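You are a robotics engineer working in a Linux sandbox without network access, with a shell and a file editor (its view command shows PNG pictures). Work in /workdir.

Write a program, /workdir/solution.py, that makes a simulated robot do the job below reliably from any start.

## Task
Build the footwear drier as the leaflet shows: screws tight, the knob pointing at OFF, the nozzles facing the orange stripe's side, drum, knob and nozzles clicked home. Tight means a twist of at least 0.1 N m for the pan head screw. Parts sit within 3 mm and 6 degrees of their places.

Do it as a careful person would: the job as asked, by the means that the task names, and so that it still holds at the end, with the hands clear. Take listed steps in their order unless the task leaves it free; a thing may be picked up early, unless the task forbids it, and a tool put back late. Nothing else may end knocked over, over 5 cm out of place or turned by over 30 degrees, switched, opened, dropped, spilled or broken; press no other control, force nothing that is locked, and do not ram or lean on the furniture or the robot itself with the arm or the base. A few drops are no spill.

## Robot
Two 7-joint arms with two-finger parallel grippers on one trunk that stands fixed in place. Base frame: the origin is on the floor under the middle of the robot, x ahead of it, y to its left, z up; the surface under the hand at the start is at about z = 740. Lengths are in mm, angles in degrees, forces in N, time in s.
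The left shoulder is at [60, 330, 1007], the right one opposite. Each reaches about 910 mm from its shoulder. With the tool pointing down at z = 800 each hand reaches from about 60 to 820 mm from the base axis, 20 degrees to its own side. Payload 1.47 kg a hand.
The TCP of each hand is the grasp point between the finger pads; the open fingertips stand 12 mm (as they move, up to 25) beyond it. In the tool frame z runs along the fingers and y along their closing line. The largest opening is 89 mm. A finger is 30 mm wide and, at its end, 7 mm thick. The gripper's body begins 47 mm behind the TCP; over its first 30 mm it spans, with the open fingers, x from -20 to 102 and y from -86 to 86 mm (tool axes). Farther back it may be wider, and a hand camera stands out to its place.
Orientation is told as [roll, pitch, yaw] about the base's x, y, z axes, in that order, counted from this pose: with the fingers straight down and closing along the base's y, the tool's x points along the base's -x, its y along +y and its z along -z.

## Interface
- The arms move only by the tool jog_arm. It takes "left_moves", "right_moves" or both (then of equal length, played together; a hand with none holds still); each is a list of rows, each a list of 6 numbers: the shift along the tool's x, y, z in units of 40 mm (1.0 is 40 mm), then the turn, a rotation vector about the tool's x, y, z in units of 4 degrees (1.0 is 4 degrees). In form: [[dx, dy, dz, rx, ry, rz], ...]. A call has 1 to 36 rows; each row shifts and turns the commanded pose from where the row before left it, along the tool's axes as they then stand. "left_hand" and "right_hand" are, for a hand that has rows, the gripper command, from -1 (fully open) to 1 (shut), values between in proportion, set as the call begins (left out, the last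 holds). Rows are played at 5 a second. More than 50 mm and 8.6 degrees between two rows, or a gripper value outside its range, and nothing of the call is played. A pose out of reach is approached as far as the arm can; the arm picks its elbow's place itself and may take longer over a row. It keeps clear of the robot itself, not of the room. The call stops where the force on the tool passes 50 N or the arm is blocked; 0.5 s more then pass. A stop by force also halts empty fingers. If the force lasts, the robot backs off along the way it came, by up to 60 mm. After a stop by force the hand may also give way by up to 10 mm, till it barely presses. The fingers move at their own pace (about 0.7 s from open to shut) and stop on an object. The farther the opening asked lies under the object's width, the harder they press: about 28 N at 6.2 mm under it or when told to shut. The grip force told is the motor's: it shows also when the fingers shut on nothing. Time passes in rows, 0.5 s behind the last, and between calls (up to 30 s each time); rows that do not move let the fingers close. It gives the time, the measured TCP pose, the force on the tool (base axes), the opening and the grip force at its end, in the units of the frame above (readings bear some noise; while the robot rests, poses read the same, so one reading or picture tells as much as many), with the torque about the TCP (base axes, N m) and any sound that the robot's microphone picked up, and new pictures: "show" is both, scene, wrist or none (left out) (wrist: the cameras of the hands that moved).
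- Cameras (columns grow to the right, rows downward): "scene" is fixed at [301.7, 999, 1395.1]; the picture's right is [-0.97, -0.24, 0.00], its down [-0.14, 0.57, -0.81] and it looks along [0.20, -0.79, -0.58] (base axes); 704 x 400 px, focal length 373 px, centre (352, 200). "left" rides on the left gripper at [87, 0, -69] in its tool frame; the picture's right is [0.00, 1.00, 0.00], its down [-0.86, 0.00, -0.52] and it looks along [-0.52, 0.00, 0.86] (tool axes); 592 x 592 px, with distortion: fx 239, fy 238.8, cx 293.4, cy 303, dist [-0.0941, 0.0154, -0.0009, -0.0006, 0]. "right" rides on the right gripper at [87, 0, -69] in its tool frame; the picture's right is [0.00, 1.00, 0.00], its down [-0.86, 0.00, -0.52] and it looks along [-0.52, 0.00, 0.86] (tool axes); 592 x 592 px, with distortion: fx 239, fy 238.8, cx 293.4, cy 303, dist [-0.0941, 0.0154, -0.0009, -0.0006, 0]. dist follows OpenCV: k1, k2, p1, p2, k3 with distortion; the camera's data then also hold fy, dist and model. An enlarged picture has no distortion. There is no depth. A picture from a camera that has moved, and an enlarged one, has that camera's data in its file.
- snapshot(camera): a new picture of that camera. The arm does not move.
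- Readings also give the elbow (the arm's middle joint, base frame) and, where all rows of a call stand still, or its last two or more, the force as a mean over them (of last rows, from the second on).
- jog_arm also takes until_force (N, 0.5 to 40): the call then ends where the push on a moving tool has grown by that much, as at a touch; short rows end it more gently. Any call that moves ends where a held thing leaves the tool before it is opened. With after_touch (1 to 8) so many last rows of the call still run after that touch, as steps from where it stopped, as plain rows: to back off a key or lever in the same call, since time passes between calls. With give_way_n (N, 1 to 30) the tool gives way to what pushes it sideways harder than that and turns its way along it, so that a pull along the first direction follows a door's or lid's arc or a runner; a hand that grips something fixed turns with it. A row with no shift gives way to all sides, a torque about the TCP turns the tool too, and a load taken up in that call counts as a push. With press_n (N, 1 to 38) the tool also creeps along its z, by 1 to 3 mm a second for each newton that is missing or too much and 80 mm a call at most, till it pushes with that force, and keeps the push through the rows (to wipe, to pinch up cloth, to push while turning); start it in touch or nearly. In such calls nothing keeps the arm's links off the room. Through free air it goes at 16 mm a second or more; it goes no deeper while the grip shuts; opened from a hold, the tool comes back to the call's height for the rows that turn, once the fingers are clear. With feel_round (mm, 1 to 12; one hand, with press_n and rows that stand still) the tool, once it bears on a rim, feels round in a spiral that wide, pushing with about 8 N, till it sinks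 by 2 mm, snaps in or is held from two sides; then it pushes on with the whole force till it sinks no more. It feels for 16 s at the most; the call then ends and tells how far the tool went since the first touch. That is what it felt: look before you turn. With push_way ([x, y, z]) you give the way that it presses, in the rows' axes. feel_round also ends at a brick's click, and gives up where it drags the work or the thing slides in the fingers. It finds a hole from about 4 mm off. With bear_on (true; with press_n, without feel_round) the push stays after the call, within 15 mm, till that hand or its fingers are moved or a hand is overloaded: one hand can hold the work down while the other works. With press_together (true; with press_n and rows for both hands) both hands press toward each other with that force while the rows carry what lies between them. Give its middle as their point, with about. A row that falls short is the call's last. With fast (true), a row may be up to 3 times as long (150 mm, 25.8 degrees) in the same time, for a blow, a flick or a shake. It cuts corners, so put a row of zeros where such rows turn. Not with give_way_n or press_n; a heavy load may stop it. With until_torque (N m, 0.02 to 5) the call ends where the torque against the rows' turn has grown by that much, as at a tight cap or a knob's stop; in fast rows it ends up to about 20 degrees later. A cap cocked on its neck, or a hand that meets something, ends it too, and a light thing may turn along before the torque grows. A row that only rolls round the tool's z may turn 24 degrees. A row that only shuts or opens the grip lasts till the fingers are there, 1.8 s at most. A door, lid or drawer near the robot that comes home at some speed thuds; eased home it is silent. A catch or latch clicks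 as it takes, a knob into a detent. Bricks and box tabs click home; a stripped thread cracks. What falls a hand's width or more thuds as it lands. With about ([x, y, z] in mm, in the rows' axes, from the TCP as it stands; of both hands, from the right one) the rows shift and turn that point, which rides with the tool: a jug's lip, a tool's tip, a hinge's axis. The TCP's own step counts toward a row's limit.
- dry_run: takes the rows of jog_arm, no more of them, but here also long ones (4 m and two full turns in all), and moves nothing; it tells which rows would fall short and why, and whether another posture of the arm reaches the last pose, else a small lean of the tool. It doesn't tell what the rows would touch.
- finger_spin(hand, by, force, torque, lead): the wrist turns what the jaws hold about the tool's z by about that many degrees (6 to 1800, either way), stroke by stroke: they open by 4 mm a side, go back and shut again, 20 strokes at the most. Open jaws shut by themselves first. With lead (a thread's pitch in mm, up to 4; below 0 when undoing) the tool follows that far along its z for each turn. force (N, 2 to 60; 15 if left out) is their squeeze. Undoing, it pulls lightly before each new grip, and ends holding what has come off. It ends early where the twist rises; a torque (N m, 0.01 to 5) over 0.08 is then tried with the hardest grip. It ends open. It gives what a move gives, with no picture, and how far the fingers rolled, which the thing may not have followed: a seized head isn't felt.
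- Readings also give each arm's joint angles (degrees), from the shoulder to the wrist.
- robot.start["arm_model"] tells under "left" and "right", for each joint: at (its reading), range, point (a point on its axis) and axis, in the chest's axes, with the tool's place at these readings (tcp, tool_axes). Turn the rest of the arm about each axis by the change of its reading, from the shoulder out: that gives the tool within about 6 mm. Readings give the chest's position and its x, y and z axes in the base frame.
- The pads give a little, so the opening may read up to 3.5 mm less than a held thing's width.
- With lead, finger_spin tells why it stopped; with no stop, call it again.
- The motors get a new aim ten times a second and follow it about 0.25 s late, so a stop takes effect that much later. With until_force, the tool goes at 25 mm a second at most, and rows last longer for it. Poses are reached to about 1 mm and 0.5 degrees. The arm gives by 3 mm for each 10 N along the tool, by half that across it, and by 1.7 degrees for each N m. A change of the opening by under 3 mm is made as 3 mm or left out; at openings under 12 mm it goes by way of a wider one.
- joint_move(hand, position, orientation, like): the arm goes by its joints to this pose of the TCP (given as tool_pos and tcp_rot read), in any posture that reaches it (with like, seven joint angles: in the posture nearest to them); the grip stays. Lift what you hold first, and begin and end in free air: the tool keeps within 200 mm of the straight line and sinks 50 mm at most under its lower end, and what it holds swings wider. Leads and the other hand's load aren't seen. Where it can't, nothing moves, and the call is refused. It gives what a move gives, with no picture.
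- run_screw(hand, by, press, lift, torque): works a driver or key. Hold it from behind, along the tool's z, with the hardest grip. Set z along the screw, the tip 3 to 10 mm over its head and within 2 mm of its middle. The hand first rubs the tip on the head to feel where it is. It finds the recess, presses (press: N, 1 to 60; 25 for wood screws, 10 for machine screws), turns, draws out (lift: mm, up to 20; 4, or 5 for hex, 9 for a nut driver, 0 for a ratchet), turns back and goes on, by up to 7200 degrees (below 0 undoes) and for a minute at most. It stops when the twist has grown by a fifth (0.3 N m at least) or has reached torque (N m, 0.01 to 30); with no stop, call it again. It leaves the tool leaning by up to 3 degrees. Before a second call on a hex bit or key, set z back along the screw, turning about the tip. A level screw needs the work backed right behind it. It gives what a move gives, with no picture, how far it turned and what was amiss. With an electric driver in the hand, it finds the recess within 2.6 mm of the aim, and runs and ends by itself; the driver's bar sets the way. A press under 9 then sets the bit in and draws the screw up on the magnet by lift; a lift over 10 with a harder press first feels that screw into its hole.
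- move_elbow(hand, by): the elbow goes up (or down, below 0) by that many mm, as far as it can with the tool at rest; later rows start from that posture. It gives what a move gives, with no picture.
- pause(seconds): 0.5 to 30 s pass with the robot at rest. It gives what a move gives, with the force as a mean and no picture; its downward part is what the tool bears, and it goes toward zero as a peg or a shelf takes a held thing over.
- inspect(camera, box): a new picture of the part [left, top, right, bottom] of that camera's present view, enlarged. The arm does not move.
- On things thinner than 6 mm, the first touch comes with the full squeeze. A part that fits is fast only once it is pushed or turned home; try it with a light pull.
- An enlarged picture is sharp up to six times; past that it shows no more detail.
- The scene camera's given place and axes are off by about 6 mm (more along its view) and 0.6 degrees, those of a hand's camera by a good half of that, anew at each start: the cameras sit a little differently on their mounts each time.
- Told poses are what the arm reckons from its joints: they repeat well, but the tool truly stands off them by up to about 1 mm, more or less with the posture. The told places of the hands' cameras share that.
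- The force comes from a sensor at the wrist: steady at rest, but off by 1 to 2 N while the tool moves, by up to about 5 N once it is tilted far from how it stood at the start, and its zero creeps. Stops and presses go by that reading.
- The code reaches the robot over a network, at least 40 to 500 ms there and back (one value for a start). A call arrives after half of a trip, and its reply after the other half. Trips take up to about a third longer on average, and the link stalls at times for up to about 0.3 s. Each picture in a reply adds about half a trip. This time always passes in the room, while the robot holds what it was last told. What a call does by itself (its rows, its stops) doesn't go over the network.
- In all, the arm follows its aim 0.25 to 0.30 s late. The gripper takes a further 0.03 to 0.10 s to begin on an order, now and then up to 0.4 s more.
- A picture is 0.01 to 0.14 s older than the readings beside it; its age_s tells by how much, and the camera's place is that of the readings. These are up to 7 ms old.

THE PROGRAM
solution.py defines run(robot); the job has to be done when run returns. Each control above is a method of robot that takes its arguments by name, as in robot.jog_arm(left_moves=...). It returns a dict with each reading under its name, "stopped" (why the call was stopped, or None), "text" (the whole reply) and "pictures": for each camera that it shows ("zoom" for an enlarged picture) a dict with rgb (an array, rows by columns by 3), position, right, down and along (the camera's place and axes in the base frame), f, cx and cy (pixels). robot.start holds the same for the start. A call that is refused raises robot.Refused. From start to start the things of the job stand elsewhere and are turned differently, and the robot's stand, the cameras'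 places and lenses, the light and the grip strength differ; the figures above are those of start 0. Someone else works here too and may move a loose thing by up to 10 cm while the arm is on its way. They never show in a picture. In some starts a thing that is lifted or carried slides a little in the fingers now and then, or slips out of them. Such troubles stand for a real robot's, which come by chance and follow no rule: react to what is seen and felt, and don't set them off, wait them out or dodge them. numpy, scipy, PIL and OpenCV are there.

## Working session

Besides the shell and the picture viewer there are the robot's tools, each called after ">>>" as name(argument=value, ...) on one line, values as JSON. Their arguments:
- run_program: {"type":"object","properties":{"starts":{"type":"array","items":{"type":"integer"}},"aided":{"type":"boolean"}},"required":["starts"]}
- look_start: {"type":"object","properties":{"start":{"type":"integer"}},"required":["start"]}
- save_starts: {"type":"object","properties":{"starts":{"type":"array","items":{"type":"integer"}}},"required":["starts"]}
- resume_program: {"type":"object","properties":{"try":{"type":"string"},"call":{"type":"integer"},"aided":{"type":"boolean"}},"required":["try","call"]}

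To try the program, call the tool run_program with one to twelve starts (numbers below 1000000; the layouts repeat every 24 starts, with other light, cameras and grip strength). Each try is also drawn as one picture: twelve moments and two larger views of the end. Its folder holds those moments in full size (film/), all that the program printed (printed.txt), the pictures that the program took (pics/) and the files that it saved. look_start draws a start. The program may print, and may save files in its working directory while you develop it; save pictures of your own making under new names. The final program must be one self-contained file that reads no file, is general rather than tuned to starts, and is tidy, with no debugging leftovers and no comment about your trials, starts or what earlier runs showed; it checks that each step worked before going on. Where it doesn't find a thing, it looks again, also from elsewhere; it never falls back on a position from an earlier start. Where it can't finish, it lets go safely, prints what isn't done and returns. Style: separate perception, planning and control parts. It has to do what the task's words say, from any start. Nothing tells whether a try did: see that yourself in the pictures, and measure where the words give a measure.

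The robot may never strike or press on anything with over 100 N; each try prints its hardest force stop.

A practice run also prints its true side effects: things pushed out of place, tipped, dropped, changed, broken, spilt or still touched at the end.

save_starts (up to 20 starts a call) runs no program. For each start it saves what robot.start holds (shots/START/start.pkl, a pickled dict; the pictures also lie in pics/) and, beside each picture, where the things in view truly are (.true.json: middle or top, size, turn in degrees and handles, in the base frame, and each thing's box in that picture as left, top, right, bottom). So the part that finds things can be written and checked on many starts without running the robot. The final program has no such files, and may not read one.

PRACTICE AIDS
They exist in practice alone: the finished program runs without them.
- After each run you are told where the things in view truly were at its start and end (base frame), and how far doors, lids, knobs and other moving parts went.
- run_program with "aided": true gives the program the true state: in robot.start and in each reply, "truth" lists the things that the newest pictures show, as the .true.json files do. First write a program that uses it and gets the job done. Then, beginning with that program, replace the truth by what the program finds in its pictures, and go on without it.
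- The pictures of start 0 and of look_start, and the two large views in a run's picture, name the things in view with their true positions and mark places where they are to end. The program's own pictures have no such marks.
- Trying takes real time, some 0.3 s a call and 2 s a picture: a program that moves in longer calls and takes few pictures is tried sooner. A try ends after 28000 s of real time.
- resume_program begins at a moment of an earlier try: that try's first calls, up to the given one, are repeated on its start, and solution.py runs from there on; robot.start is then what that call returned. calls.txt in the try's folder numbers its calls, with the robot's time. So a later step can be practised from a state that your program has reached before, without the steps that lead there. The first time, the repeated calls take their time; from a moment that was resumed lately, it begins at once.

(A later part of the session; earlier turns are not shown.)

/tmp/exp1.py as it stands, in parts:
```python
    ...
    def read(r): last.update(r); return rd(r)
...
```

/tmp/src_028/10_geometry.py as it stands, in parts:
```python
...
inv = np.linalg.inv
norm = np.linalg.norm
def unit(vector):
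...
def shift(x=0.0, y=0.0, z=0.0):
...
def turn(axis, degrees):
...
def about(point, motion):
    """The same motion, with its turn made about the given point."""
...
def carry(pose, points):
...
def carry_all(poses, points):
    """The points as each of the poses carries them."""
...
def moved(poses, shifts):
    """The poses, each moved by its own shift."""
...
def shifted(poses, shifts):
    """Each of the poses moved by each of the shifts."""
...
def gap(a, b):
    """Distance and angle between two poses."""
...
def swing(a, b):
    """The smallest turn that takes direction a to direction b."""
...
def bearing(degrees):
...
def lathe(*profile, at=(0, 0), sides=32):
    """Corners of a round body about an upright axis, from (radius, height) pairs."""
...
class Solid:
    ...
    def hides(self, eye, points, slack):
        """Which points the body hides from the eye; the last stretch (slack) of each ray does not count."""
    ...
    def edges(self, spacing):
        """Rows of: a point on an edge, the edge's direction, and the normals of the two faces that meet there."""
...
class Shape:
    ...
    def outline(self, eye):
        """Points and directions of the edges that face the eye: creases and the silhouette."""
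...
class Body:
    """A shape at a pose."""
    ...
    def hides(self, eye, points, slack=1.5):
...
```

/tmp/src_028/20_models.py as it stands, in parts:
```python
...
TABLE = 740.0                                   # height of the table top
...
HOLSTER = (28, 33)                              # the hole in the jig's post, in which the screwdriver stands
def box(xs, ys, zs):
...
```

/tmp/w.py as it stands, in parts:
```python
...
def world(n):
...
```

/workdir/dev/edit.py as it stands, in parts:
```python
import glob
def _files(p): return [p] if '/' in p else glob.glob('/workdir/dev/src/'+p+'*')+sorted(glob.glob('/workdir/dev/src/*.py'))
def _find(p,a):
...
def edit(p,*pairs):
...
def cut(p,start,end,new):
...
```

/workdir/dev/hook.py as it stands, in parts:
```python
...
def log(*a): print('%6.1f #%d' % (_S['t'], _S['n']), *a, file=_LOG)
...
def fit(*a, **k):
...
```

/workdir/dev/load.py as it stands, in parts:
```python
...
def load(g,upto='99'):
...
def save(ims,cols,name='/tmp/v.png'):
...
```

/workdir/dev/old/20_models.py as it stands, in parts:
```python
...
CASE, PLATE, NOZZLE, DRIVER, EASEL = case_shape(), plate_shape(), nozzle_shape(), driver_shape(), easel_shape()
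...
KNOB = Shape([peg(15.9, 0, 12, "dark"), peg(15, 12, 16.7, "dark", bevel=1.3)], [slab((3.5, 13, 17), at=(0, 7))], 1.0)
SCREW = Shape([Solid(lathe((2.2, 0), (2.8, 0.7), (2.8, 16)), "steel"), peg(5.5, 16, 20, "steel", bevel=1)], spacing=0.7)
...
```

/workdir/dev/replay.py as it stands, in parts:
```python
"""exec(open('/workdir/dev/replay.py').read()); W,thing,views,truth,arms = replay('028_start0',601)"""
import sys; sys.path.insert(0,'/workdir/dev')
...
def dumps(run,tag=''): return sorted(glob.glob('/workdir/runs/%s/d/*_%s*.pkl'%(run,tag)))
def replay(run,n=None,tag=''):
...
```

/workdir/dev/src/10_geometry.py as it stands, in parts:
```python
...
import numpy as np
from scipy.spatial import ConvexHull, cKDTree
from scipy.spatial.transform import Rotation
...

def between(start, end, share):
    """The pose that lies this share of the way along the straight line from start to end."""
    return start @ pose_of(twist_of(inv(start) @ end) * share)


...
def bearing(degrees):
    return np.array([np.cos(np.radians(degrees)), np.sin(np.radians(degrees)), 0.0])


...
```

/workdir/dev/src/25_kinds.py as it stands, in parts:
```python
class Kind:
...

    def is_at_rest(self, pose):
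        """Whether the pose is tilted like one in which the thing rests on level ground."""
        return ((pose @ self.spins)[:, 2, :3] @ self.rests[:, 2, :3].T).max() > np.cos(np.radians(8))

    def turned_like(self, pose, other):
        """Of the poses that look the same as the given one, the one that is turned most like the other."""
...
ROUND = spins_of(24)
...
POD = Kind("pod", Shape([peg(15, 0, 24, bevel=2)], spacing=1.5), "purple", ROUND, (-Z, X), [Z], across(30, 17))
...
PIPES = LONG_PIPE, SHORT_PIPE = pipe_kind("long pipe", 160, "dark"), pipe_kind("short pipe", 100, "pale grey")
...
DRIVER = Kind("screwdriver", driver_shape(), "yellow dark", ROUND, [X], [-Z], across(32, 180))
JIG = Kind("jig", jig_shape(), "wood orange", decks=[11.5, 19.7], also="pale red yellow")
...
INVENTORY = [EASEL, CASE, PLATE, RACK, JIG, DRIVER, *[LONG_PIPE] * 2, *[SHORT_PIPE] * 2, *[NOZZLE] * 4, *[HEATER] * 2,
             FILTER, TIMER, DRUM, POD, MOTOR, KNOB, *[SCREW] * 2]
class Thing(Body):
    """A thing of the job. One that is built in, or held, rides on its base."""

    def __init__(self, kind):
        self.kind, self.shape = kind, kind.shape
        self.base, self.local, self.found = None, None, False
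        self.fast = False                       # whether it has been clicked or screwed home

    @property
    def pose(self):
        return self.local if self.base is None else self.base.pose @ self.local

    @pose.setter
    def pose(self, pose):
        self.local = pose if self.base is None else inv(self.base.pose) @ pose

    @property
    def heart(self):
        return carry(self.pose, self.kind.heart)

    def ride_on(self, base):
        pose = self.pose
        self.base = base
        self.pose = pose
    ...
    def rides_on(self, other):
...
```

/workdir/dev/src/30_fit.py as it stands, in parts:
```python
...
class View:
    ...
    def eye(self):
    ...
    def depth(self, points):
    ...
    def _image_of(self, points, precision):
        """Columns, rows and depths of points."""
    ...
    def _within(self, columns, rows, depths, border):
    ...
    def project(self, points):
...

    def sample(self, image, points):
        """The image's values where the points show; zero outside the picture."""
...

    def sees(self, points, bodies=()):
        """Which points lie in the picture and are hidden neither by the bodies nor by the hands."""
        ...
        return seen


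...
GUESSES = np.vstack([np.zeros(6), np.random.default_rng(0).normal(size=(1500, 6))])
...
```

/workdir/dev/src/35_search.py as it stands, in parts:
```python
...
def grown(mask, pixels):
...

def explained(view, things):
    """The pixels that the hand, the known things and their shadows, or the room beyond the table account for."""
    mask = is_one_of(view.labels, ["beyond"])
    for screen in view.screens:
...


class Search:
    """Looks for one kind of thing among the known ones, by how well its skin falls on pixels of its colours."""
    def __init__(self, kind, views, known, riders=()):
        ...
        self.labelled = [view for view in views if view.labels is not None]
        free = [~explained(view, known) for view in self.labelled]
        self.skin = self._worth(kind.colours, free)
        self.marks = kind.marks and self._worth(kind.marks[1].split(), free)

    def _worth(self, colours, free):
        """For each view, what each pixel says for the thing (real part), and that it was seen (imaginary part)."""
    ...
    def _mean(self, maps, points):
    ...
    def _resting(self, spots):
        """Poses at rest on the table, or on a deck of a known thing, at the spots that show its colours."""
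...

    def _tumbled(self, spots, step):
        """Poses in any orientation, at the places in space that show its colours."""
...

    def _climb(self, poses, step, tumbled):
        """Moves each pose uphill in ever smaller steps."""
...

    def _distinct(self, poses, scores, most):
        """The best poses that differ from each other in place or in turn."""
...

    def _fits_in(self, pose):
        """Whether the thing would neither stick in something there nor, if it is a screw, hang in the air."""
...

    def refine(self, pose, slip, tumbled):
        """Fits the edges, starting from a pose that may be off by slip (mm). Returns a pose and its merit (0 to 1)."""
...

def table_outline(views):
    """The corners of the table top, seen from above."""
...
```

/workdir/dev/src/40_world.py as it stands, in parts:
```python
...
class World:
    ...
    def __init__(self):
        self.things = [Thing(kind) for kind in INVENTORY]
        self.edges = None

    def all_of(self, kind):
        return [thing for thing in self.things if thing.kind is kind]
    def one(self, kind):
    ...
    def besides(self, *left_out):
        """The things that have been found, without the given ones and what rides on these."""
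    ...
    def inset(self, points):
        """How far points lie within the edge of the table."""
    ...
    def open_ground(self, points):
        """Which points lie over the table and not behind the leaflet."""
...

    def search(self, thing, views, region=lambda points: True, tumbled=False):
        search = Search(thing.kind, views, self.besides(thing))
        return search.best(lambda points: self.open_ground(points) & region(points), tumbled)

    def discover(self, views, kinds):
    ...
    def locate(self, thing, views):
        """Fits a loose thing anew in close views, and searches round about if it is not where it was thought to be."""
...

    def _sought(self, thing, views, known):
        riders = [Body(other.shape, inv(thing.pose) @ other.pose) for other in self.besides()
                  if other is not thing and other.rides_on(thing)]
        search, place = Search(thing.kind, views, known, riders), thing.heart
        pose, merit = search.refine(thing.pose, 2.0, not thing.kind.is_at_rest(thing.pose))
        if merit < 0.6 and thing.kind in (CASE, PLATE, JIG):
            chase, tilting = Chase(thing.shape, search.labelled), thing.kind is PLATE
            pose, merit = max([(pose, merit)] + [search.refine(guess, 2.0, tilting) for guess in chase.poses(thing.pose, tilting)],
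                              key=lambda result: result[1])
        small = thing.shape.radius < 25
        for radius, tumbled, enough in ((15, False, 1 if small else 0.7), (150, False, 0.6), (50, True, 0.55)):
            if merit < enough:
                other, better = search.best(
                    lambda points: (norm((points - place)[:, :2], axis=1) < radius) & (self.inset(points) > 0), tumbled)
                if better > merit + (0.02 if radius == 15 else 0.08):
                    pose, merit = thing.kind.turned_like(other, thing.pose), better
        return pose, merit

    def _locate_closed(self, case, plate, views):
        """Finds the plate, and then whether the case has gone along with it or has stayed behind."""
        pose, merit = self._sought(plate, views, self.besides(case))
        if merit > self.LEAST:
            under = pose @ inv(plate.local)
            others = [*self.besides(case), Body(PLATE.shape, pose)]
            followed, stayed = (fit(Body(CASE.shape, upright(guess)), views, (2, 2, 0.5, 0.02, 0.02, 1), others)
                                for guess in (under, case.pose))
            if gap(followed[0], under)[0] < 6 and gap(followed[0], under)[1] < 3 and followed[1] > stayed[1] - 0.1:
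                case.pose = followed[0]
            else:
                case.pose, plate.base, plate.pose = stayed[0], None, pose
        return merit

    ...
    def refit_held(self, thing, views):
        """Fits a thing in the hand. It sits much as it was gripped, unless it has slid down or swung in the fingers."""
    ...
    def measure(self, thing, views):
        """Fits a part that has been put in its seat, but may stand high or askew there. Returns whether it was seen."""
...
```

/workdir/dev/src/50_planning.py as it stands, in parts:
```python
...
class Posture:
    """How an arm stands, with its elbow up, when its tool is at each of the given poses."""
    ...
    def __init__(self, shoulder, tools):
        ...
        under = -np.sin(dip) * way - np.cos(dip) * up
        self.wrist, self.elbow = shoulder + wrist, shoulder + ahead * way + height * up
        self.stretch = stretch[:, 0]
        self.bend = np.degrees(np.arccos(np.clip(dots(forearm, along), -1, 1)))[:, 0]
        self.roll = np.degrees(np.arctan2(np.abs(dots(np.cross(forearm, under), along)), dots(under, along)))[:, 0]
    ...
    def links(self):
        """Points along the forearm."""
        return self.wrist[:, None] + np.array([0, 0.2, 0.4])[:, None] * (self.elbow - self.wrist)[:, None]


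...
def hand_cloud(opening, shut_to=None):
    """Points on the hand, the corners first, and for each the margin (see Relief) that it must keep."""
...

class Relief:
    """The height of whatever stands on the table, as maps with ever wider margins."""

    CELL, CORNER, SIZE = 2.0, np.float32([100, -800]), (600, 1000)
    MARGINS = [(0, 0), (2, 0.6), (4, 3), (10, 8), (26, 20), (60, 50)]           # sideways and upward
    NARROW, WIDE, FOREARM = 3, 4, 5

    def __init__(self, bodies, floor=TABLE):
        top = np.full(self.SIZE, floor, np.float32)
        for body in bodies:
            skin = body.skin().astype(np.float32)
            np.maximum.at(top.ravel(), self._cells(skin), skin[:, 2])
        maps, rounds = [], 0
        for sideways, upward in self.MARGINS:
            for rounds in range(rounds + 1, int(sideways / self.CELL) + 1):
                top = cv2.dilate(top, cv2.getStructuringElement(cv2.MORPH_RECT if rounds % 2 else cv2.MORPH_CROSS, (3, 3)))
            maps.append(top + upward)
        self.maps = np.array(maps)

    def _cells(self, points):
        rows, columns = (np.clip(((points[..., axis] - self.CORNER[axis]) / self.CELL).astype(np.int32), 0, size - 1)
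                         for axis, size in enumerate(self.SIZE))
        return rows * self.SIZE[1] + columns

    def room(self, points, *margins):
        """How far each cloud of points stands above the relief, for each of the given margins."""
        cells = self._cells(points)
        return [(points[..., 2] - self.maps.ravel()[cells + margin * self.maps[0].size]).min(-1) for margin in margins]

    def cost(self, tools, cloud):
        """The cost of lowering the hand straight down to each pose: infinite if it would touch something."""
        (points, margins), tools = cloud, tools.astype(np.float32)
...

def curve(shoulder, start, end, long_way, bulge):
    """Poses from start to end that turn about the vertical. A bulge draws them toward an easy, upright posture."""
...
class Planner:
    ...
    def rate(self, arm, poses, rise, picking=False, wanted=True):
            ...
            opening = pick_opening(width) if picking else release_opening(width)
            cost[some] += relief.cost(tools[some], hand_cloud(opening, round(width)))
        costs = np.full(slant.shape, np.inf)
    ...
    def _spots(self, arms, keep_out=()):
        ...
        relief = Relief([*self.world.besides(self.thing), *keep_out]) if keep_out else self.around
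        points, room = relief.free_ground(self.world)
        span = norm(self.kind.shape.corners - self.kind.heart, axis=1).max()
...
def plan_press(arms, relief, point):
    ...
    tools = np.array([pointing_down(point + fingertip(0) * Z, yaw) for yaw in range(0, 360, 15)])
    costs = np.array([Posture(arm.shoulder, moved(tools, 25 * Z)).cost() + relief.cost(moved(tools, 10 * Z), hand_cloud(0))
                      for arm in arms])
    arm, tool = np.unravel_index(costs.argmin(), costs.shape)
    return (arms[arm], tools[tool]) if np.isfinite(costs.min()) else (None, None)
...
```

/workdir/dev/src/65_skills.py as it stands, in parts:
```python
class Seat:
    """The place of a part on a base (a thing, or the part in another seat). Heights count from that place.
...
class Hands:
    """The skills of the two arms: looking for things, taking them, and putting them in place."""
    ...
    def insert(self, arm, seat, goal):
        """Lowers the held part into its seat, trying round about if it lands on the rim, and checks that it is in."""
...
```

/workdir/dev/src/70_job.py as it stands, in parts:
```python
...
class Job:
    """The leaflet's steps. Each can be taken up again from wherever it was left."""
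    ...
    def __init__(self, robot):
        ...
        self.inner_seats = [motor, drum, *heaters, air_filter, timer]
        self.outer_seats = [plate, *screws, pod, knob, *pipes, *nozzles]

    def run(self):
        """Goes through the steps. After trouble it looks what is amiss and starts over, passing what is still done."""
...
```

```bash
cd /workdir; cp -r dev/src dev/src_031; cat > /tmp/e1.py <<'EOF'
import sys; sys.path.insert(0,'/workdir/dev')
from edit import *
edit('10',("from scipy.spatial import ConvexHull, cKDTree","from scipy.spatial import ConvexHull"),
('''def between(start, end, share):''','''def varied(pose, pivot, twists):
    """The pose changed by each of the twists, which are made about the pivot."""
    turns = np.tile(np.eye(4), (len(twists), 1, 1))
    turns[:, :3, :3] = Rotation.from_rotvec(np.radians(twists[:, 3:])).as_matrix()
    return moved(turns @ moved(pose, -pivot), pivot + twists[:, :3])


def between(start, end, share):'''))
# Relief moves to the geometry
cut('50','class Relief:','def curve(','''def lowering_cost(relief, tools, cloud):
    """The cost of lowering the hand straight down to each pose: infinite if it would touch something."""
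    (points, margins), tools = cloud, tools.astype(np.float32)
    cost = np.full(len(tools), np.inf)
    likely = np.flatnonzero(relief.room(carry_all(tools, points[:80]), margins[:80])[0] > 0)
    for part in np.array_split(likely, 1 + len(likely) // 200):
        least, more, most = relief.room(carry_all(tools[part], points), margins, margins + 1, margins + 2)
        cost[part] = np.where(least > 0, 0.8 * (more < 0) + 0.3 * (most < 0), np.inf)
    return cost


def free_ground(relief, world):
    """Points on the table, and how far each lies from all things and from the table's edge."""
    points = box(*(corner + Relief.CELL * np.arange(0, size, 2) for corner, size in zip(Relief.CORNER, Relief.SIZE)), (TABLE,))
    bare = relief.maps[2, ::2, ::2] < TABLE + 4
    bare &= world.open_ground(points).reshape(bare.shape)
    return points, 2 * Relief.CELL * cv2.distanceTransform(bare.astype(np.uint8), cv2.DIST_L2, 5).ravel() + 4


''')
edit('50',("relief.cost(tools[some], hand_cloud(opening, round(width)))","lowering_cost(relief, tools[some], hand_cloud(opening, round(width)))"),
("relief.free_ground(self.world)","free_ground(relief, self.world)"),
('''    costs = np.array([Posture(arm.shoulder, moved(tools, 25 * Z)).cost() + relief.cost(moved(tools, 10 * Z), hand_cloud(0))
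                      for arm in arms])
''','''    costs = np.array([Posture(arm.shoulder, moved(tools, 25 * Z)).cost() for arm in arms])
    costs += lowering_cost(relief, moved(tools, 10 * Z), hand_cloud(0))
'''),
('''        self.wrist, self.elbow = shoulder + wrist, shoulder + ahead * way + height * up
''','''        self.wrist, self.elbow = shoulder + wrist, shoulder + ahead * way + height * up
        self.flange, self.hinge = shoulder + flange, np.cross(along, outward)
'''),
('''        """Points along the forearm."""
        return self.wrist[:, None] + np.array([0, 0.2, 0.4])[:, None] * (self.elbow - self.wrist)[:, None]
''','''        """Points along the forearm, and across the wrist."""
        forearm = [self.wrist + share * (self.elbow - self.wrist) for share in (0, 0.15, 0.3, 0.45)]
        return np.stack([*forearm, self.wrist + 40 * self.hinge, self.wrist - 40 * self.hinge, self.flange], axis=1)
'''))
s=open('/workdir/dev/src/20_models.py').read()
s+='''

class Relief:
    """The height of whatever stands on the table, as maps with ever wider margins."""

    CELL, CORNER, SIZE = 2.0, np.float32([100, -800]), (600, 1000)
    MARGINS = [(0, 0), (2, 0.6), (4, 3), (10, 8), (26, 20), (60, 50)]           # sideways and upward
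    CLOSE, NARROW, WIDE, FOREARM = 1, 3, 4, 5

    def __init__(self, bodies, floor=TABLE):
        top = np.full(self.SIZE, floor, np.float32)
        for body in bodies:
            skin = body.skin().astype(np.float32)
            np.maximum.at(top.ravel(), self._cells(skin), skin[:, 2])
        maps, rounds = [], 0
        for sideways, upward in self.MARGINS:
            for rounds in range(rounds + 1, int(sideways / self.CELL) + 1):
                top = cv2.dilate(top, cv2.getStructuringElement(cv2.MORPH_RECT if rounds % 2 else cv2.MORPH_CROSS, (3, 3)))
            maps.append(top + upward)
        self.maps = np.array(maps)

    def _cells(self, points):
        rows, columns = (np.clip(((points[..., axis] - self.CORNER[axis]) / self.CELL).astype(np.int32), 0, size - 1)
                         for axis, size in enumerate(self.SIZE))
        return rows * self.SIZE[1] + columns

    def room(self, points, *margins):
        """How far each cloud of points stands above the relief, for each of the given margins."""
        cells = self._cells(points)
        return [(points[..., 2] - self.maps.ravel()[cells + margin * self.maps[0].size]).min(-1) for margin in margins]
'''
open('/workdir/dev/src/20_models.py','w').write(s)

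# ---- search ----
edit('35',
('''def explained(view, things):
    """The pixels that the hand, the known things and their shadows, or the room beyond the table account for."""
''','''def explained(view, things):
    """The pixels that the hands, the known things and their shadows, or the room beyond the table account for."""
'''),
('''        free = [~explained(view, known) for view in self.labelled]
        self.skin = self._worth(kind.colours, free)
        self.marks = kind.marks and self._worth(kind.marks[1].split(), free)
''','''        free = [self._free(view) for view in self.labelled]
        self.skin = self._worth(kind.colours, free)
        self.marks = kind.marks and self._worth(kind.marks[1].split(), free)

    def _free(self, view):
        """How far each pixel is free to show the thing."""
        return ~explained(view, self.known)
'''))
cut('35','    def _tumbled(self','    def _distinct(','''    def _climb(self, poses, step):
        """Shifts and turns each pose on its floor, uphill in ever smaller steps."""
        ways = np.eye(6)[[0, 1, 5]]
        for size in (0.7, 0.7, 0.5, 0.5, 0.35, 0.35, 0.25, 0.15):
            twists = np.vstack([np.zeros(6), ways, -ways]) * size * (step, step, 0, 0, 0, 10)
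            trials = np.array([varied(pose, carry(pose, self.kind.heart), twists) for pose in poses])
            scores = self.score(trials.reshape(-1, 4, 4), 200).reshape(len(poses), -1)
            poses = trials[np.arange(len(poses)), scores.argmax(1)]
        return poses, scores.max(1)

''')
cut('35','    def refine(self','def table_outline(','''    def refine(self, pose, slip):
        """Fits the edges, starting from a pose that may be off by slip (mm). Returns a pose and its merit (0 to 1)."""
        spin = np.degrees(slip / self.kind.shape.radius)
        level = self.kind.is_at_rest(pose, 0.5)
        leeway = (slip, slip, 0.3, 0.01, 0.01, spin) if level else (slip, slip, slip, spin, spin, spin)
        riders = [Body(rider.shape, pose @ rider.pose) for rider in self.riders]
        pose, support = fit(Body(self.kind.shape, pose), self.views, leeway, self.known, riders=riders)
        return pose, support if riders else 0.35 * self.score(pose[None], 200)[0] + 0.65 * support

    def _spots(self, region, step):
        spots = box(np.arange(250, 940 + self.kind.shape.radius, step), np.arange(-600, 1000, step), (TABLE,))
        return spots[region(spots)]

    def guesses(self, region):
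        """Poses within the region that its colours speak for, and how far (mm) they may be off."""
        step = max(2.5, self.kind.shape.radius / 6)
        poses = self._resting(self._spots(region, step))
        if not len(poses):
            return [], 0
        poses, scores = self._climb(self._distinct(poses, self.score(poses, 50), 20), step)
        possible = region(carry_all(poses, self.kind.heart[None])[:, 0]) & [self._fits_in(pose) for pose in poses]
        slack, most = (0.4, 14) if self.kind is SCREW else (0.2, 6)
        keep = possible & (scores > scores.max(where=possible, initial=0) - slack)
        return self._distinct(poses[keep], scores[keep], most), max(1.5, step / 4)

    def best(self, region):
        """The likeliest pose within the region (a test of points on the table) and its merit."""
        poses, slip = self.guesses(region)
        results = [self.refine(pose, slip) for pose in poses]
        return max(results + [(np.eye(4), 0.0)], key=lambda result: result[1] - 0.04 * (result[0][2, 2] < 0.9))


class EdgeField:
    """The edges in a view that no known thing accounts for, as complex numbers with twice their normals' angles."""

    BLURS = (5.0, 3.0, 1.5)

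    def __init__(self, view, known=()):
        self.view = view
        image = cv2.GaussianBlur(view.rgb.astype(np.float32), (0, 0), 0.8)
        squares = ((cv2.Sobel(image, -1, 1, 0) + 1j * cv2.Sobel(image, -1, 0, 1)) ** 2).sum(2)
        drawn = np.zeros(squares.shape, np.uint8)
        for body in known:
            points = carry(body.pose, body.shape.outline(carry(inv(body.pose), view.eye))[0])
            columns, rows = np.rint(view.project(points[view.sees(points, known)])).astype(int).T
            drawn[rows, columns] = 1
        field = squares / (np.abs(squares) + 40 ** 2) * ~(explained(view, ()) | grown(drawn, 2))
        self.levels = [((cv2.GaussianBlur(field.real, (0, 0), blur) + 1j * cv2.GaussianBlur(field.imag, (0, 0), blur))
                        * np.hypot(blur, 1.2) / 1.6).astype(np.complex64) for blur in self.BLURS]

    def score(self, poses, points, ways, level):
        """From -1 to 1: how well each pose lays the points, whose edges run the given ways, on edges."""
        if len(poses) > 2000:
            return np.concatenate([self.score(half, points, ways, level) for half in np.array_split(poses, 2)])
        points, ends = (carry_all(np.float32(poses), np.float32(cloud)) for cloud in (points, points + ways))
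        return -self.view.sample_along(self.levels[level], points, ends).real.mean(1)


def ascend(rate, pose, pivot, spread, trials):
    """Improves a pose by random changes of ever smaller size. Poses are rated at a level of blur."""
    for level, size in ((0, 1), (0, 0.7), (0, 0.5), (1, 0.4), (1, 0.3), (1, 0.2), (2, 0.15), (2, 0.1)):
        poses = varied(pose, carry(pose, pivot), GUESSES[:trials] * spread * size)
        scores = rate(poses, level)
        pose = poses[scores.argmax()]
    return pose, scores.max()


@functools.cache
def orientations(kind):
    """Poses with the heart at the origin that cover all the ways in which a thing may be turned."""
    round_ = len(kind.spins) >= len(ROUND)
    step = np.clip(np.degrees(8 / kind.shape.radius), 7, 18) if round_ else 18
    heights = np.arange(1 - 1e-3, 0 if kind in PIPES else -1, -np.radians(step) ** 2 / (2 * np.pi))
    axes = [np.sqrt(1 - z * z) * bearing(137.508 * index) + z * Z for index, z in enumerate(heights)]
    spins = [0] if round_ else np.arange(0, 360 / len(kind.spins) - 1, 45 if kind is KNOB else 22.5)
    return np.array([swing(Z, axis) @ turn(Z, spin) @ shift(*-kind.heart) for axis in axes for spin in spins])


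class FallenSearch(Search):
    """Looks for a thing that may lean on the known ones in any way, by its colours and by its edges."""

    BUDGET = 600_000                            # poses that are tried

    def __init__(self, kind, views, known):
        super().__init__(kind, views, known)
        self.ground = Relief([thing for thing in known if thing.kind is not NOZZLE or thing.base is None])
        self.fields = [EdgeField(view, known) for view in self.labelled]
        shape = kind.shape
        self.core = np.float32(shape.centre + (shape.skin - shape.centre) * (1 - 6 / np.ptp(shape.corners, axis=0)))

    def _free(self, view):
        """The drier's own colours may be the thing's as well."""
        others = [thing for thing in self.known if thing.kind not in (CASE, PLATE)]
        return np.where(explained(view, self.known), 0.35 * ~explained(view, others), 1)

    def _hovering(self, poses, detail):
        """How far each pose stands above what is under it."""
        return self.ground.room(carry_all(np.float32(poses), self.core[:detail]), Relief.CLOSE)[0] - 2.4

    def _rate(self, poses, level, detail=60):
        """How well colours and edges speak for each of these poses, which are all turned much alike."""
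        score = self.score(poses, detail)
        for field in self.fields:
            points, ways = self.kind.shape.outline(carry(inv(poses[0]), field.view.eye))
            some = np.linspace(0, len(points) - 1, detail).astype(int)
            score = score + field.score(poses, points[some], ways[some], level) / len(self.fields)
        return score

    def _rate_resting(self, poses, level):
        return self._rate(poses, level) - np.clip(0.03 * (np.abs(self._hovering(poses, 200)) - 2.5), 0, 0.25)

    def guesses(self, region):
        turns, radius = orientations(self.kind), self.kind.shape.radius
        step = np.clip(radius / 6, 3, 6)
        spots = self._spots(region, step)
        spots[:, 2] -= self.ground.room(spots[:, None], Relief.CLOSE)[0]
        worth = np.max([self._mean(self.skin, (spots + share * radius * Z)[:, None]) for share in (0.15, 0.4, 0.7, 1)], axis=0)
        spots = spots[np.argsort(-worth)[:min(self.BUDGET // len(turns), (worth > 0.1).sum())]]
        if not len(spots):
            return [], 0
        poses, scores = [], []
        for turned in turns:
            trials = moved(turned, spots)
            trials[:, 2, 3] -= self._hovering(trials, 50)
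            rates = self._rate(trials, 0, 20)
            best = np.argsort(-rates)[:12]
            poses.append(trials[best])
            scores.append(rates[best])
        spread = np.repeat((step, np.clip(np.degrees(step / radius), 5, 14)), 3)
        climbed = [ascend(self._rate_resting, pose, self.kind.heart, spread, 80)
                   for pose in self._distinct(np.vstack(poses), np.concatenate(scores), 30)]
        climbed = [(pose, score) for pose, score in climbed if self._fits_in(pose)]
        return self._distinct(*map(np.array, zip(*climbed)), 8) if climbed else [], 1.5


def chase(shape, views, former, tilting):
    """Likely poses of a large thing that has been pushed by up to 12 cm, and perhaps tilted, from its upper rims."""
    rims = np.random.default_rng(0).permutation(shape.edges[shape.creases & (np.abs(shape.edges[:, 5]) < 0.1)])
    rims = rims[~Body(shape, np.eye(4)).hides(1e4 * Z, rims[:, :3])]
    fields = [EdgeField(view) for view in views]

    def rate(poses, level, detail=200):
        return sum(field.score(poses, rims[:detail, :3], rims[:detail, 3:6], level) for field in fields)

    steps = box(np.arange(-120, 121, 8), np.arange(-120, 121, 8), (0, 14)[:1 + tilting])
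    turned = np.array([about(carry(former, shape.centre), turn(Z, yaw)) @ former for yaw in range(-48, 49, 4)])
    poses = shifted(turned, steps[norm(steps[:, :2], axis=1) < 125])
    scores = rate(poses, 0, 100)
    for _ in range(8):
        pose = poses[scores.argmax()]
        scores[np.abs((poses - pose)[:, :2] / (0.12, 0.12, 1, 14)).max((1, 2)) < 1] = -np.inf
        yield ascend(rate, pose, shape.centre, (8, 8, 9 * tilting, 6 * tilting, 6 * tilting, 4), 300)[0]


''')
cut('30','    def sample(self','    def sees(','''    def _values(self, image, columns, rows, depths):
        inside = self._within(columns, rows, depths, 0)
        index = ((rows + 0.5).astype(np.int32) * self.size[0] + (columns + 0.5).astype(np.int32)) * inside
        values = image.reshape((-1,) + image.shape[2:])[index]
        values[~inside] = 0
        return values

    def sample(self, image, points):
        """The image's values where the points show; zero outside the picture."""
        return self._values(image, *self._image_of(points, np.float32)).reshape(points.shape[:-1] + image.shape[2:])

    def sample_along(self, field, points, ends):
        """The same for a complex image, each value turned back by twice the angle of the line from its point to its end."""
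        start, end = self._image_of(points, np.float32), self._image_of(ends, np.float32)
        across, down = end[0] - start[0], end[1] - start[1]
        values = self._values(field, *start) * (across - 1j * down) ** 2 / (across * across + down * down + 1e-6)
        return values.reshape(points.shape[:-1])

''')
edit('25',('''    def is_at_rest(self, pose):''','''    def is_at_rest(self, pose, degrees=8):'''),("np.cos(np.radians(8))","np.cos(np.radians(degrees))"))
EOF
python3 /tmp/e1.py; cat dev/load.py; ls runs; ls runs/031_start2/d | wc -l
```

```text
import os
os.environ['OPENBLAS_NUM_THREADS']='1'
import glob,pickle,sys,time
def source(upto='99'):
    return [f for f in sorted(glob.glob('/workdir/dev/src/*.py')) if os.path.basename(f)[:2]<=upto]
def load(g,upto='99'):
    for f in source(upto): exec(compile(open(f).read(),f,'exec'),g)
def survey(n):
    import cv2
    d=pickle.load(open(f'/workdir/data/survey{n}.pkl','rb'))
    for v in d['views']+d['fingers']: v['rgb']=cv2.imdecode(v['rgb'],1)
    T={}
    for t in d['truth']: T[(t['name'],round(t['centre'][0]/8),round(t['centre'][1]/8))]=t
    d['truth']=list(T.values())
    return d
def r1(x,n=1):
    import numpy as np
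    return np.round(np.asarray(x,float),n).tolist()
def overlay(view,bodies,colour=(255,0,0),scale=1,img=None,others=()):
    import cv2,numpy as np
    if img is None: img=cv2.resize(view.rgb,None,fx=scale,fy=scale,interpolation=cv2.INTER_CUBIC)
    for b in bodies:
        e=np.linalg.inv(b.pose)@np.r_[view.eye,1]
        p,_=b.shape.outline(e[:3]); w=p@b.pose[:3,:3].T+b.pose[:3,3]
        w=w[view.sees(w,[b,*others])]
        for u,v in (view.project(w)+.5)*scale-.5: cv2.circle(img,(int(round(u*4)),int(round(v*4))),3,colour,-1,cv2.LINE_AA,2)
    return img
def save(ims,cols,name='/tmp/v.png'):
    import numpy as np
    from PIL import Image
    ims=list(ims)
    while len(ims)%cols: ims.append(np.zeros_like(ims[0]))
    Image.fromarray(np.vstack([np.hstack(ims[i:i+cols]) for i in range(0,len(ims),cols)])).save(name)
003_start0
004_start0
005_start0
006_start0
006_start1
006_start2
006_start3
008_start0
009_start0
010_start0
011_start0
012_start0
013_start0
014_start0
015_start0
016_start0
017_start0
018_start0
019_start0
020_start0
021_start0
022_start0
023_start0
024_start0
024_start1
024_start10
024_start11
024_start2
024_start3
024_start4
024_start5
024_start6
024_start7
024_start8
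024_start9
025_start12
025_start13
025_start14
025_start15
025_start16
025_start17
025_start18
025_start19
025_start20
025_start21
025_start22
025_start23
026_start0
026_start1
026_start10
026_start11
026_start2
026_start3
026_start4
026_start5
026_start6
026_start7
026_start8
026_start9
027_start0
028_start0
028_start2
029_start2
030_start2
031_start1
031_start11
031_start2
031_start3
031_start4
031_start5
031_start6
031_start7
031_start8
031_start9
273
```

```bash
cd /workdir; cat > /tmp/e2.py <<'EOF'
import sys; sys.path.insert(0,'/workdir/dev')
from edit import *
edit('35',('''        """How far each pixel is free to show the thing."""
        return ~explained(view, self.known)
''','''        """How far each pixel is free to show the thing. What has the drier's colours may still lie on the drier."""
        drier = [thing for thing in self.known if thing.kind in (CASE, PLATE)]
        others = [thing for thing in self.known if thing not in drier]
        return np.where(explained(view, drier), np.float32(0.35), np.float32(1)) * ~explained(view, others)
'''),
('''    def _free(self, view):
        """The drier's own colours may be the thing's as well."""
        others = [thing for thing in self.known if thing.kind not in (CASE, PLATE)]
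        return np.where(explained(view, self.known), 0.35 * ~explained(view, others), 1)

''',''))
edit('40',('''    def search(self, thing, views, region=lambda points: True, tumbled=False):
        search = Search(thing.kind, views, self.besides(thing))
        return search.best(lambda points: self.open_ground(points) & region(points), tumbled)
''','''    def search(self, thing, views, region=lambda points: True):
        return Search(thing.kind, views, self.besides(thing)).best(lambda points: self.open_ground(points) & region(points))
'''),
('''        self.edges = None

''','''        self.seats, self.edges = [], None

'''))
cut('40','    def _sought(','    def _locate_closed','''    def _sought(self, thing, views, known):
        """The best pose for a thing and its merit. The searches grow wider for as long as that merit leaves doubt."""
        kind, former = thing.kind, thing.pose
        riders = [Body(other.shape, inv(former) @ other.pose) for other in self.besides()
                  if other is not thing and other.rides_on(thing)]
        search = Search(kind, views, known, riders)

        def within(radius):
            return lambda points: (norm((points - thing.heart)[:, :2], axis=1) < radius) & (self.inset(points) > 0)

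        def best_of(poses):
            return max((search.refine(guess, 2.0) for guess in poses), key=lambda result: result[1], default=(former, 0))

        seated = (seat.home @ shift(z=seat.loose) @ turn(Z, yaw) for seat in self.seats
                  if seat.kind is kind and seat.is_open for yaw in range(0, 360 if len(kind.spins) == 1 else 1, 15))
        searches = [(1 if kind.shape.radius < 25 else 0.7, lambda: search.best(within(15))),
                    (0.66, lambda: best_of(seated)), (0.62, lambda: search.best(within(150)))]
        if kind in (CASE, PLATE, JIG):
            searches.insert(0, (0.6, lambda: best_of(chase(kind.shape, search.labelled, former, kind is PLATE))))
        if kind not in (CASE, JIG):
            searches.append((0.62, lambda: FallenSearch(kind, views, known).best(within(150))))
        pose, merit = search.refine(former, 2.0)
        for enough, wider in searches:
            if merit < enough:
                other, better = wider()
                other = kind.turned_like(other, former)
                if better > merit + (0.02 if gap(other, pose)[0] < 15 and gap(other, pose)[1] < 30 else 0.06):
                    pose, merit = other, better
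        return pose, merit

''')
edit('65',('''    @property
    def home(self):''','''    @property
    def is_open(self):
        """Whether it is empty, and on a base that is in its place."""
        on_hand = self._base.is_filled if isinstance(self._base, Seat) else self._base.found
        return on_hand and not self.is_filled

    @property
    def home(self):'''))
edit('70',('''        self.outer_seats = [plate, *screws, pod, knob, *pipes, *nozzles]
''','''        self.outer_seats = [plate, *screws, pod, knob, *pipes, *nozzles]
        self.world.seats = [*self.inner_seats, *self.outer_seats, self.hands.holster]
'''))
s=open('/workdir/dev/replay.py').read()
s=s.replace("    W.st=st\n","""    W.st=st
    J=Job.__new__(Job); H=Hands.__new__(Hands); H.holster=Seat(DRIVER, W.one(JIG), shift(*HOLSTER, 11.5), entry=73); H.arms=arms; H.world=W; H.shunned=st['shunned']
    g=globals(); w0,h0=g['World'],g['Hands']; g['World']=lambda: W; g['Hands']=lambda *a: H
    try: J.__init__(None)
    finally: g['World'],g['Hands']=w0,h0
    for s,(t,c) in zip([s for _,_,ss in J.steps for s in ss if s],st['seats']): s.thing,s.sunk=de(t),c
    W.job=J
""")
open('/workdir/dev/replay.py','w').write(s)
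EOF
python3 /tmp/e2.py; cat > /tmp/pod.py <<'EOF'
exec(open('/workdir/dev/replay.py').read())
ims=[]
for run in ('031_start2','031_start3','031_start4','031_start5','031_start9','031_start11','031_start7'):
  for f in dumps(run):
    if not any(t in f for t in ('locate','held','measure')): continue
    d=pickle.load(open(f,'rb'))
    if INVENTORY[d['index']] is not POD: continue
    W,t,views,truth,arms=replay(f)
    if 'locate' in f: W.locate(t,views)
    elif 'held' in f: W.refit_held(t,views)
    else: W.measure(t,views)
    v=views[-1]; out=[]
    for z in (24,0):
        best=0
        for r in (7.5,8.3,9):
            ring=carry(t.pose,lathe((r,z),sides=48)); ok=v.sees(ring)
            L=np.log(v.sample(cv2.GaussianBlur(v.rgb.astype(np.float32).mean(2),(0,0),1),ring)+8)
            if ok.sum()>8:
                a=abs(((L-L[ok].mean())*np.exp(6j*np.arange(48)*2*np.pi/48))[ok].mean()); best=max(best,a)
        out.append((round(float(best),3),int(ok.sum())))
    print(f[14:],out,round(t.pose[2,2],2),round(unit(v.eye-t.heart)@t.pose[:3,2],2),int(v.focal[0]))
    c=v.project(t.heart[None])[0].astype(int); h=int(25*v.focal[0]/v.depth(t.heart[None])[0])
    im=v.rgb[max(c[1]-h,0):c[1]+h,max(c[0]-h,0):c[0]+h]
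    if im.size: ims.append(cv2.resize(im,(130,130)))
save(ims[:32],8)
EOF
python3 /tmp/pod.py
```

```text
031_start2/d/0070_locate.pkl [(0.012, 48), (0.189, 48)] -1.0 -0.9 1382
031_start2/d/0710_locate.pkl [(0.045, 48), (0.228, 48)] -1.0 -0.98 1383
031_start2/d/0729_locate.pkl [(0.047, 48), (0.172, 48)] -1.0 -0.9 1383
031_start2/d/0749_locate.pkl [(0.234, 48), (0.056, 48)] 1.0 0.89 1384
031_start2/d/0758_held.pkl [(0.225, 48), (0.011, 48)] 1.0 0.76 1197
031_start2/d/0768_measure.pkl [(0.255, 48), (0.046, 48)] 1.0 0.89 1384
031_start3/d/0711_locate.pkl [(0.255, 48), (0.009, 48)] 1.0 0.88 1386
031_start3/d/0719_held.pkl [(0.257, 48), (0.004, 48)] 1.0 0.74 1133
031_start3/d/0729_measure.pkl [(0.247, 48), (0.004, 48)] 1.0 0.89 1386
031_start4/d/0086_locate.pkl [(0.245, 48), (0.057, 48)] 1.0 0.89 1384
031_start4/d/0094_held.pkl [(0.202, 48), (0.012, 48)] 1.0 0.74 1372
031_start4/d/0613_locate.pkl [(0.238, 48), (0.047, 48)] 1.0 0.89 1386
031_start4/d/0623_held.pkl [(0.251, 48), (0.01, 48)] 1.0 0.76 1135
031_start4/d/0633_measure.pkl [(0.247, 48), (0.046, 48)] 1.0 0.9 1384
031_start5/d/0556_locate.pkl [(0.244, 48), (0.077, 48)] 1.0 0.87 1386
031_start5/d/0564_held.pkl [(0.264, 48), (0.004, 48)] 1.0 0.73 1152
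031_start5/d/0575_measure.pkl [(0.265, 48), (0.06, 48)] 1.0 0.88 1386
031_start5/d/1012_measure.pkl [(0.244, 48), (0.075, 48)] 1.0 0.98 1366
031_start9/d/0587_locate.pkl [(0.235, 48), (0.058, 48)] 1.0 0.88 1399
031_start9/d/0597_held.pkl [(0.253, 48), (0.005, 48)] 1.0 0.74 1155
031_start9/d/0607_measure.pkl [(0.239, 48), (0.056, 48)] 1.0 0.88 1386
031_start11/d/1923_locate.pkl [(0.249, 48), (0.05, 48)] 1.0 0.88 1399
031_start11/d/1948_locate.pkl [(0.248, 48), (0.028, 48)] 1.0 0.99 1383
031_start11/d/1954_locate.pkl [(0.248, 48), (0.005, 48)] 1.0 0.88 1386
031_start11/d/1962_held.pkl [(0.257, 48), (0.009, 48)] 1.0 0.75 1184
031_start11/d/1973_measure.pkl [(0.251, 48), (0.027, 48)] 1.0 0.89 1386
031_start11/d/2342_measure.pkl [(0.012, 48), (0.069, 48)] 1.0 0.89 1372
031_start7/d/0092_locate.pkl [(0.224, 48), (0.033, 48)] 1.0 0.88 1384
031_start7/d/0100_held.pkl [(0.229, 48), (0.003, 48)] 1.0 0.73 1370
031_start7/d/0678_locate.pkl [(0.246, 48), (0.053, 48)] 1.0 0.89 1384
031_start7/d/0686_held.pkl [(0.267, 48), (0.012, 48)] 1.0 0.74 1134
031_start7/d/0696_measure.pkl [(0.26, 48), (0.048, 48)] 1.0 0.89 1386
031_start7/d/1026_measure.pkl [(0.09, 48), (0.08, 48)] 1.0 0.89 1372
031_start7/d/1123_measure.pkl [(0.099, 48), (0.109, 48)] 1.0 0.88 1372
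031_start7/d/1263_measure.pkl [(0.058, 48), (0.108, 48)] 1.0 0.88 1370
031_start7/d/1487_measure.pkl [(0.226, 48), (0.12, 48)] 1.0 1.0 1370
```

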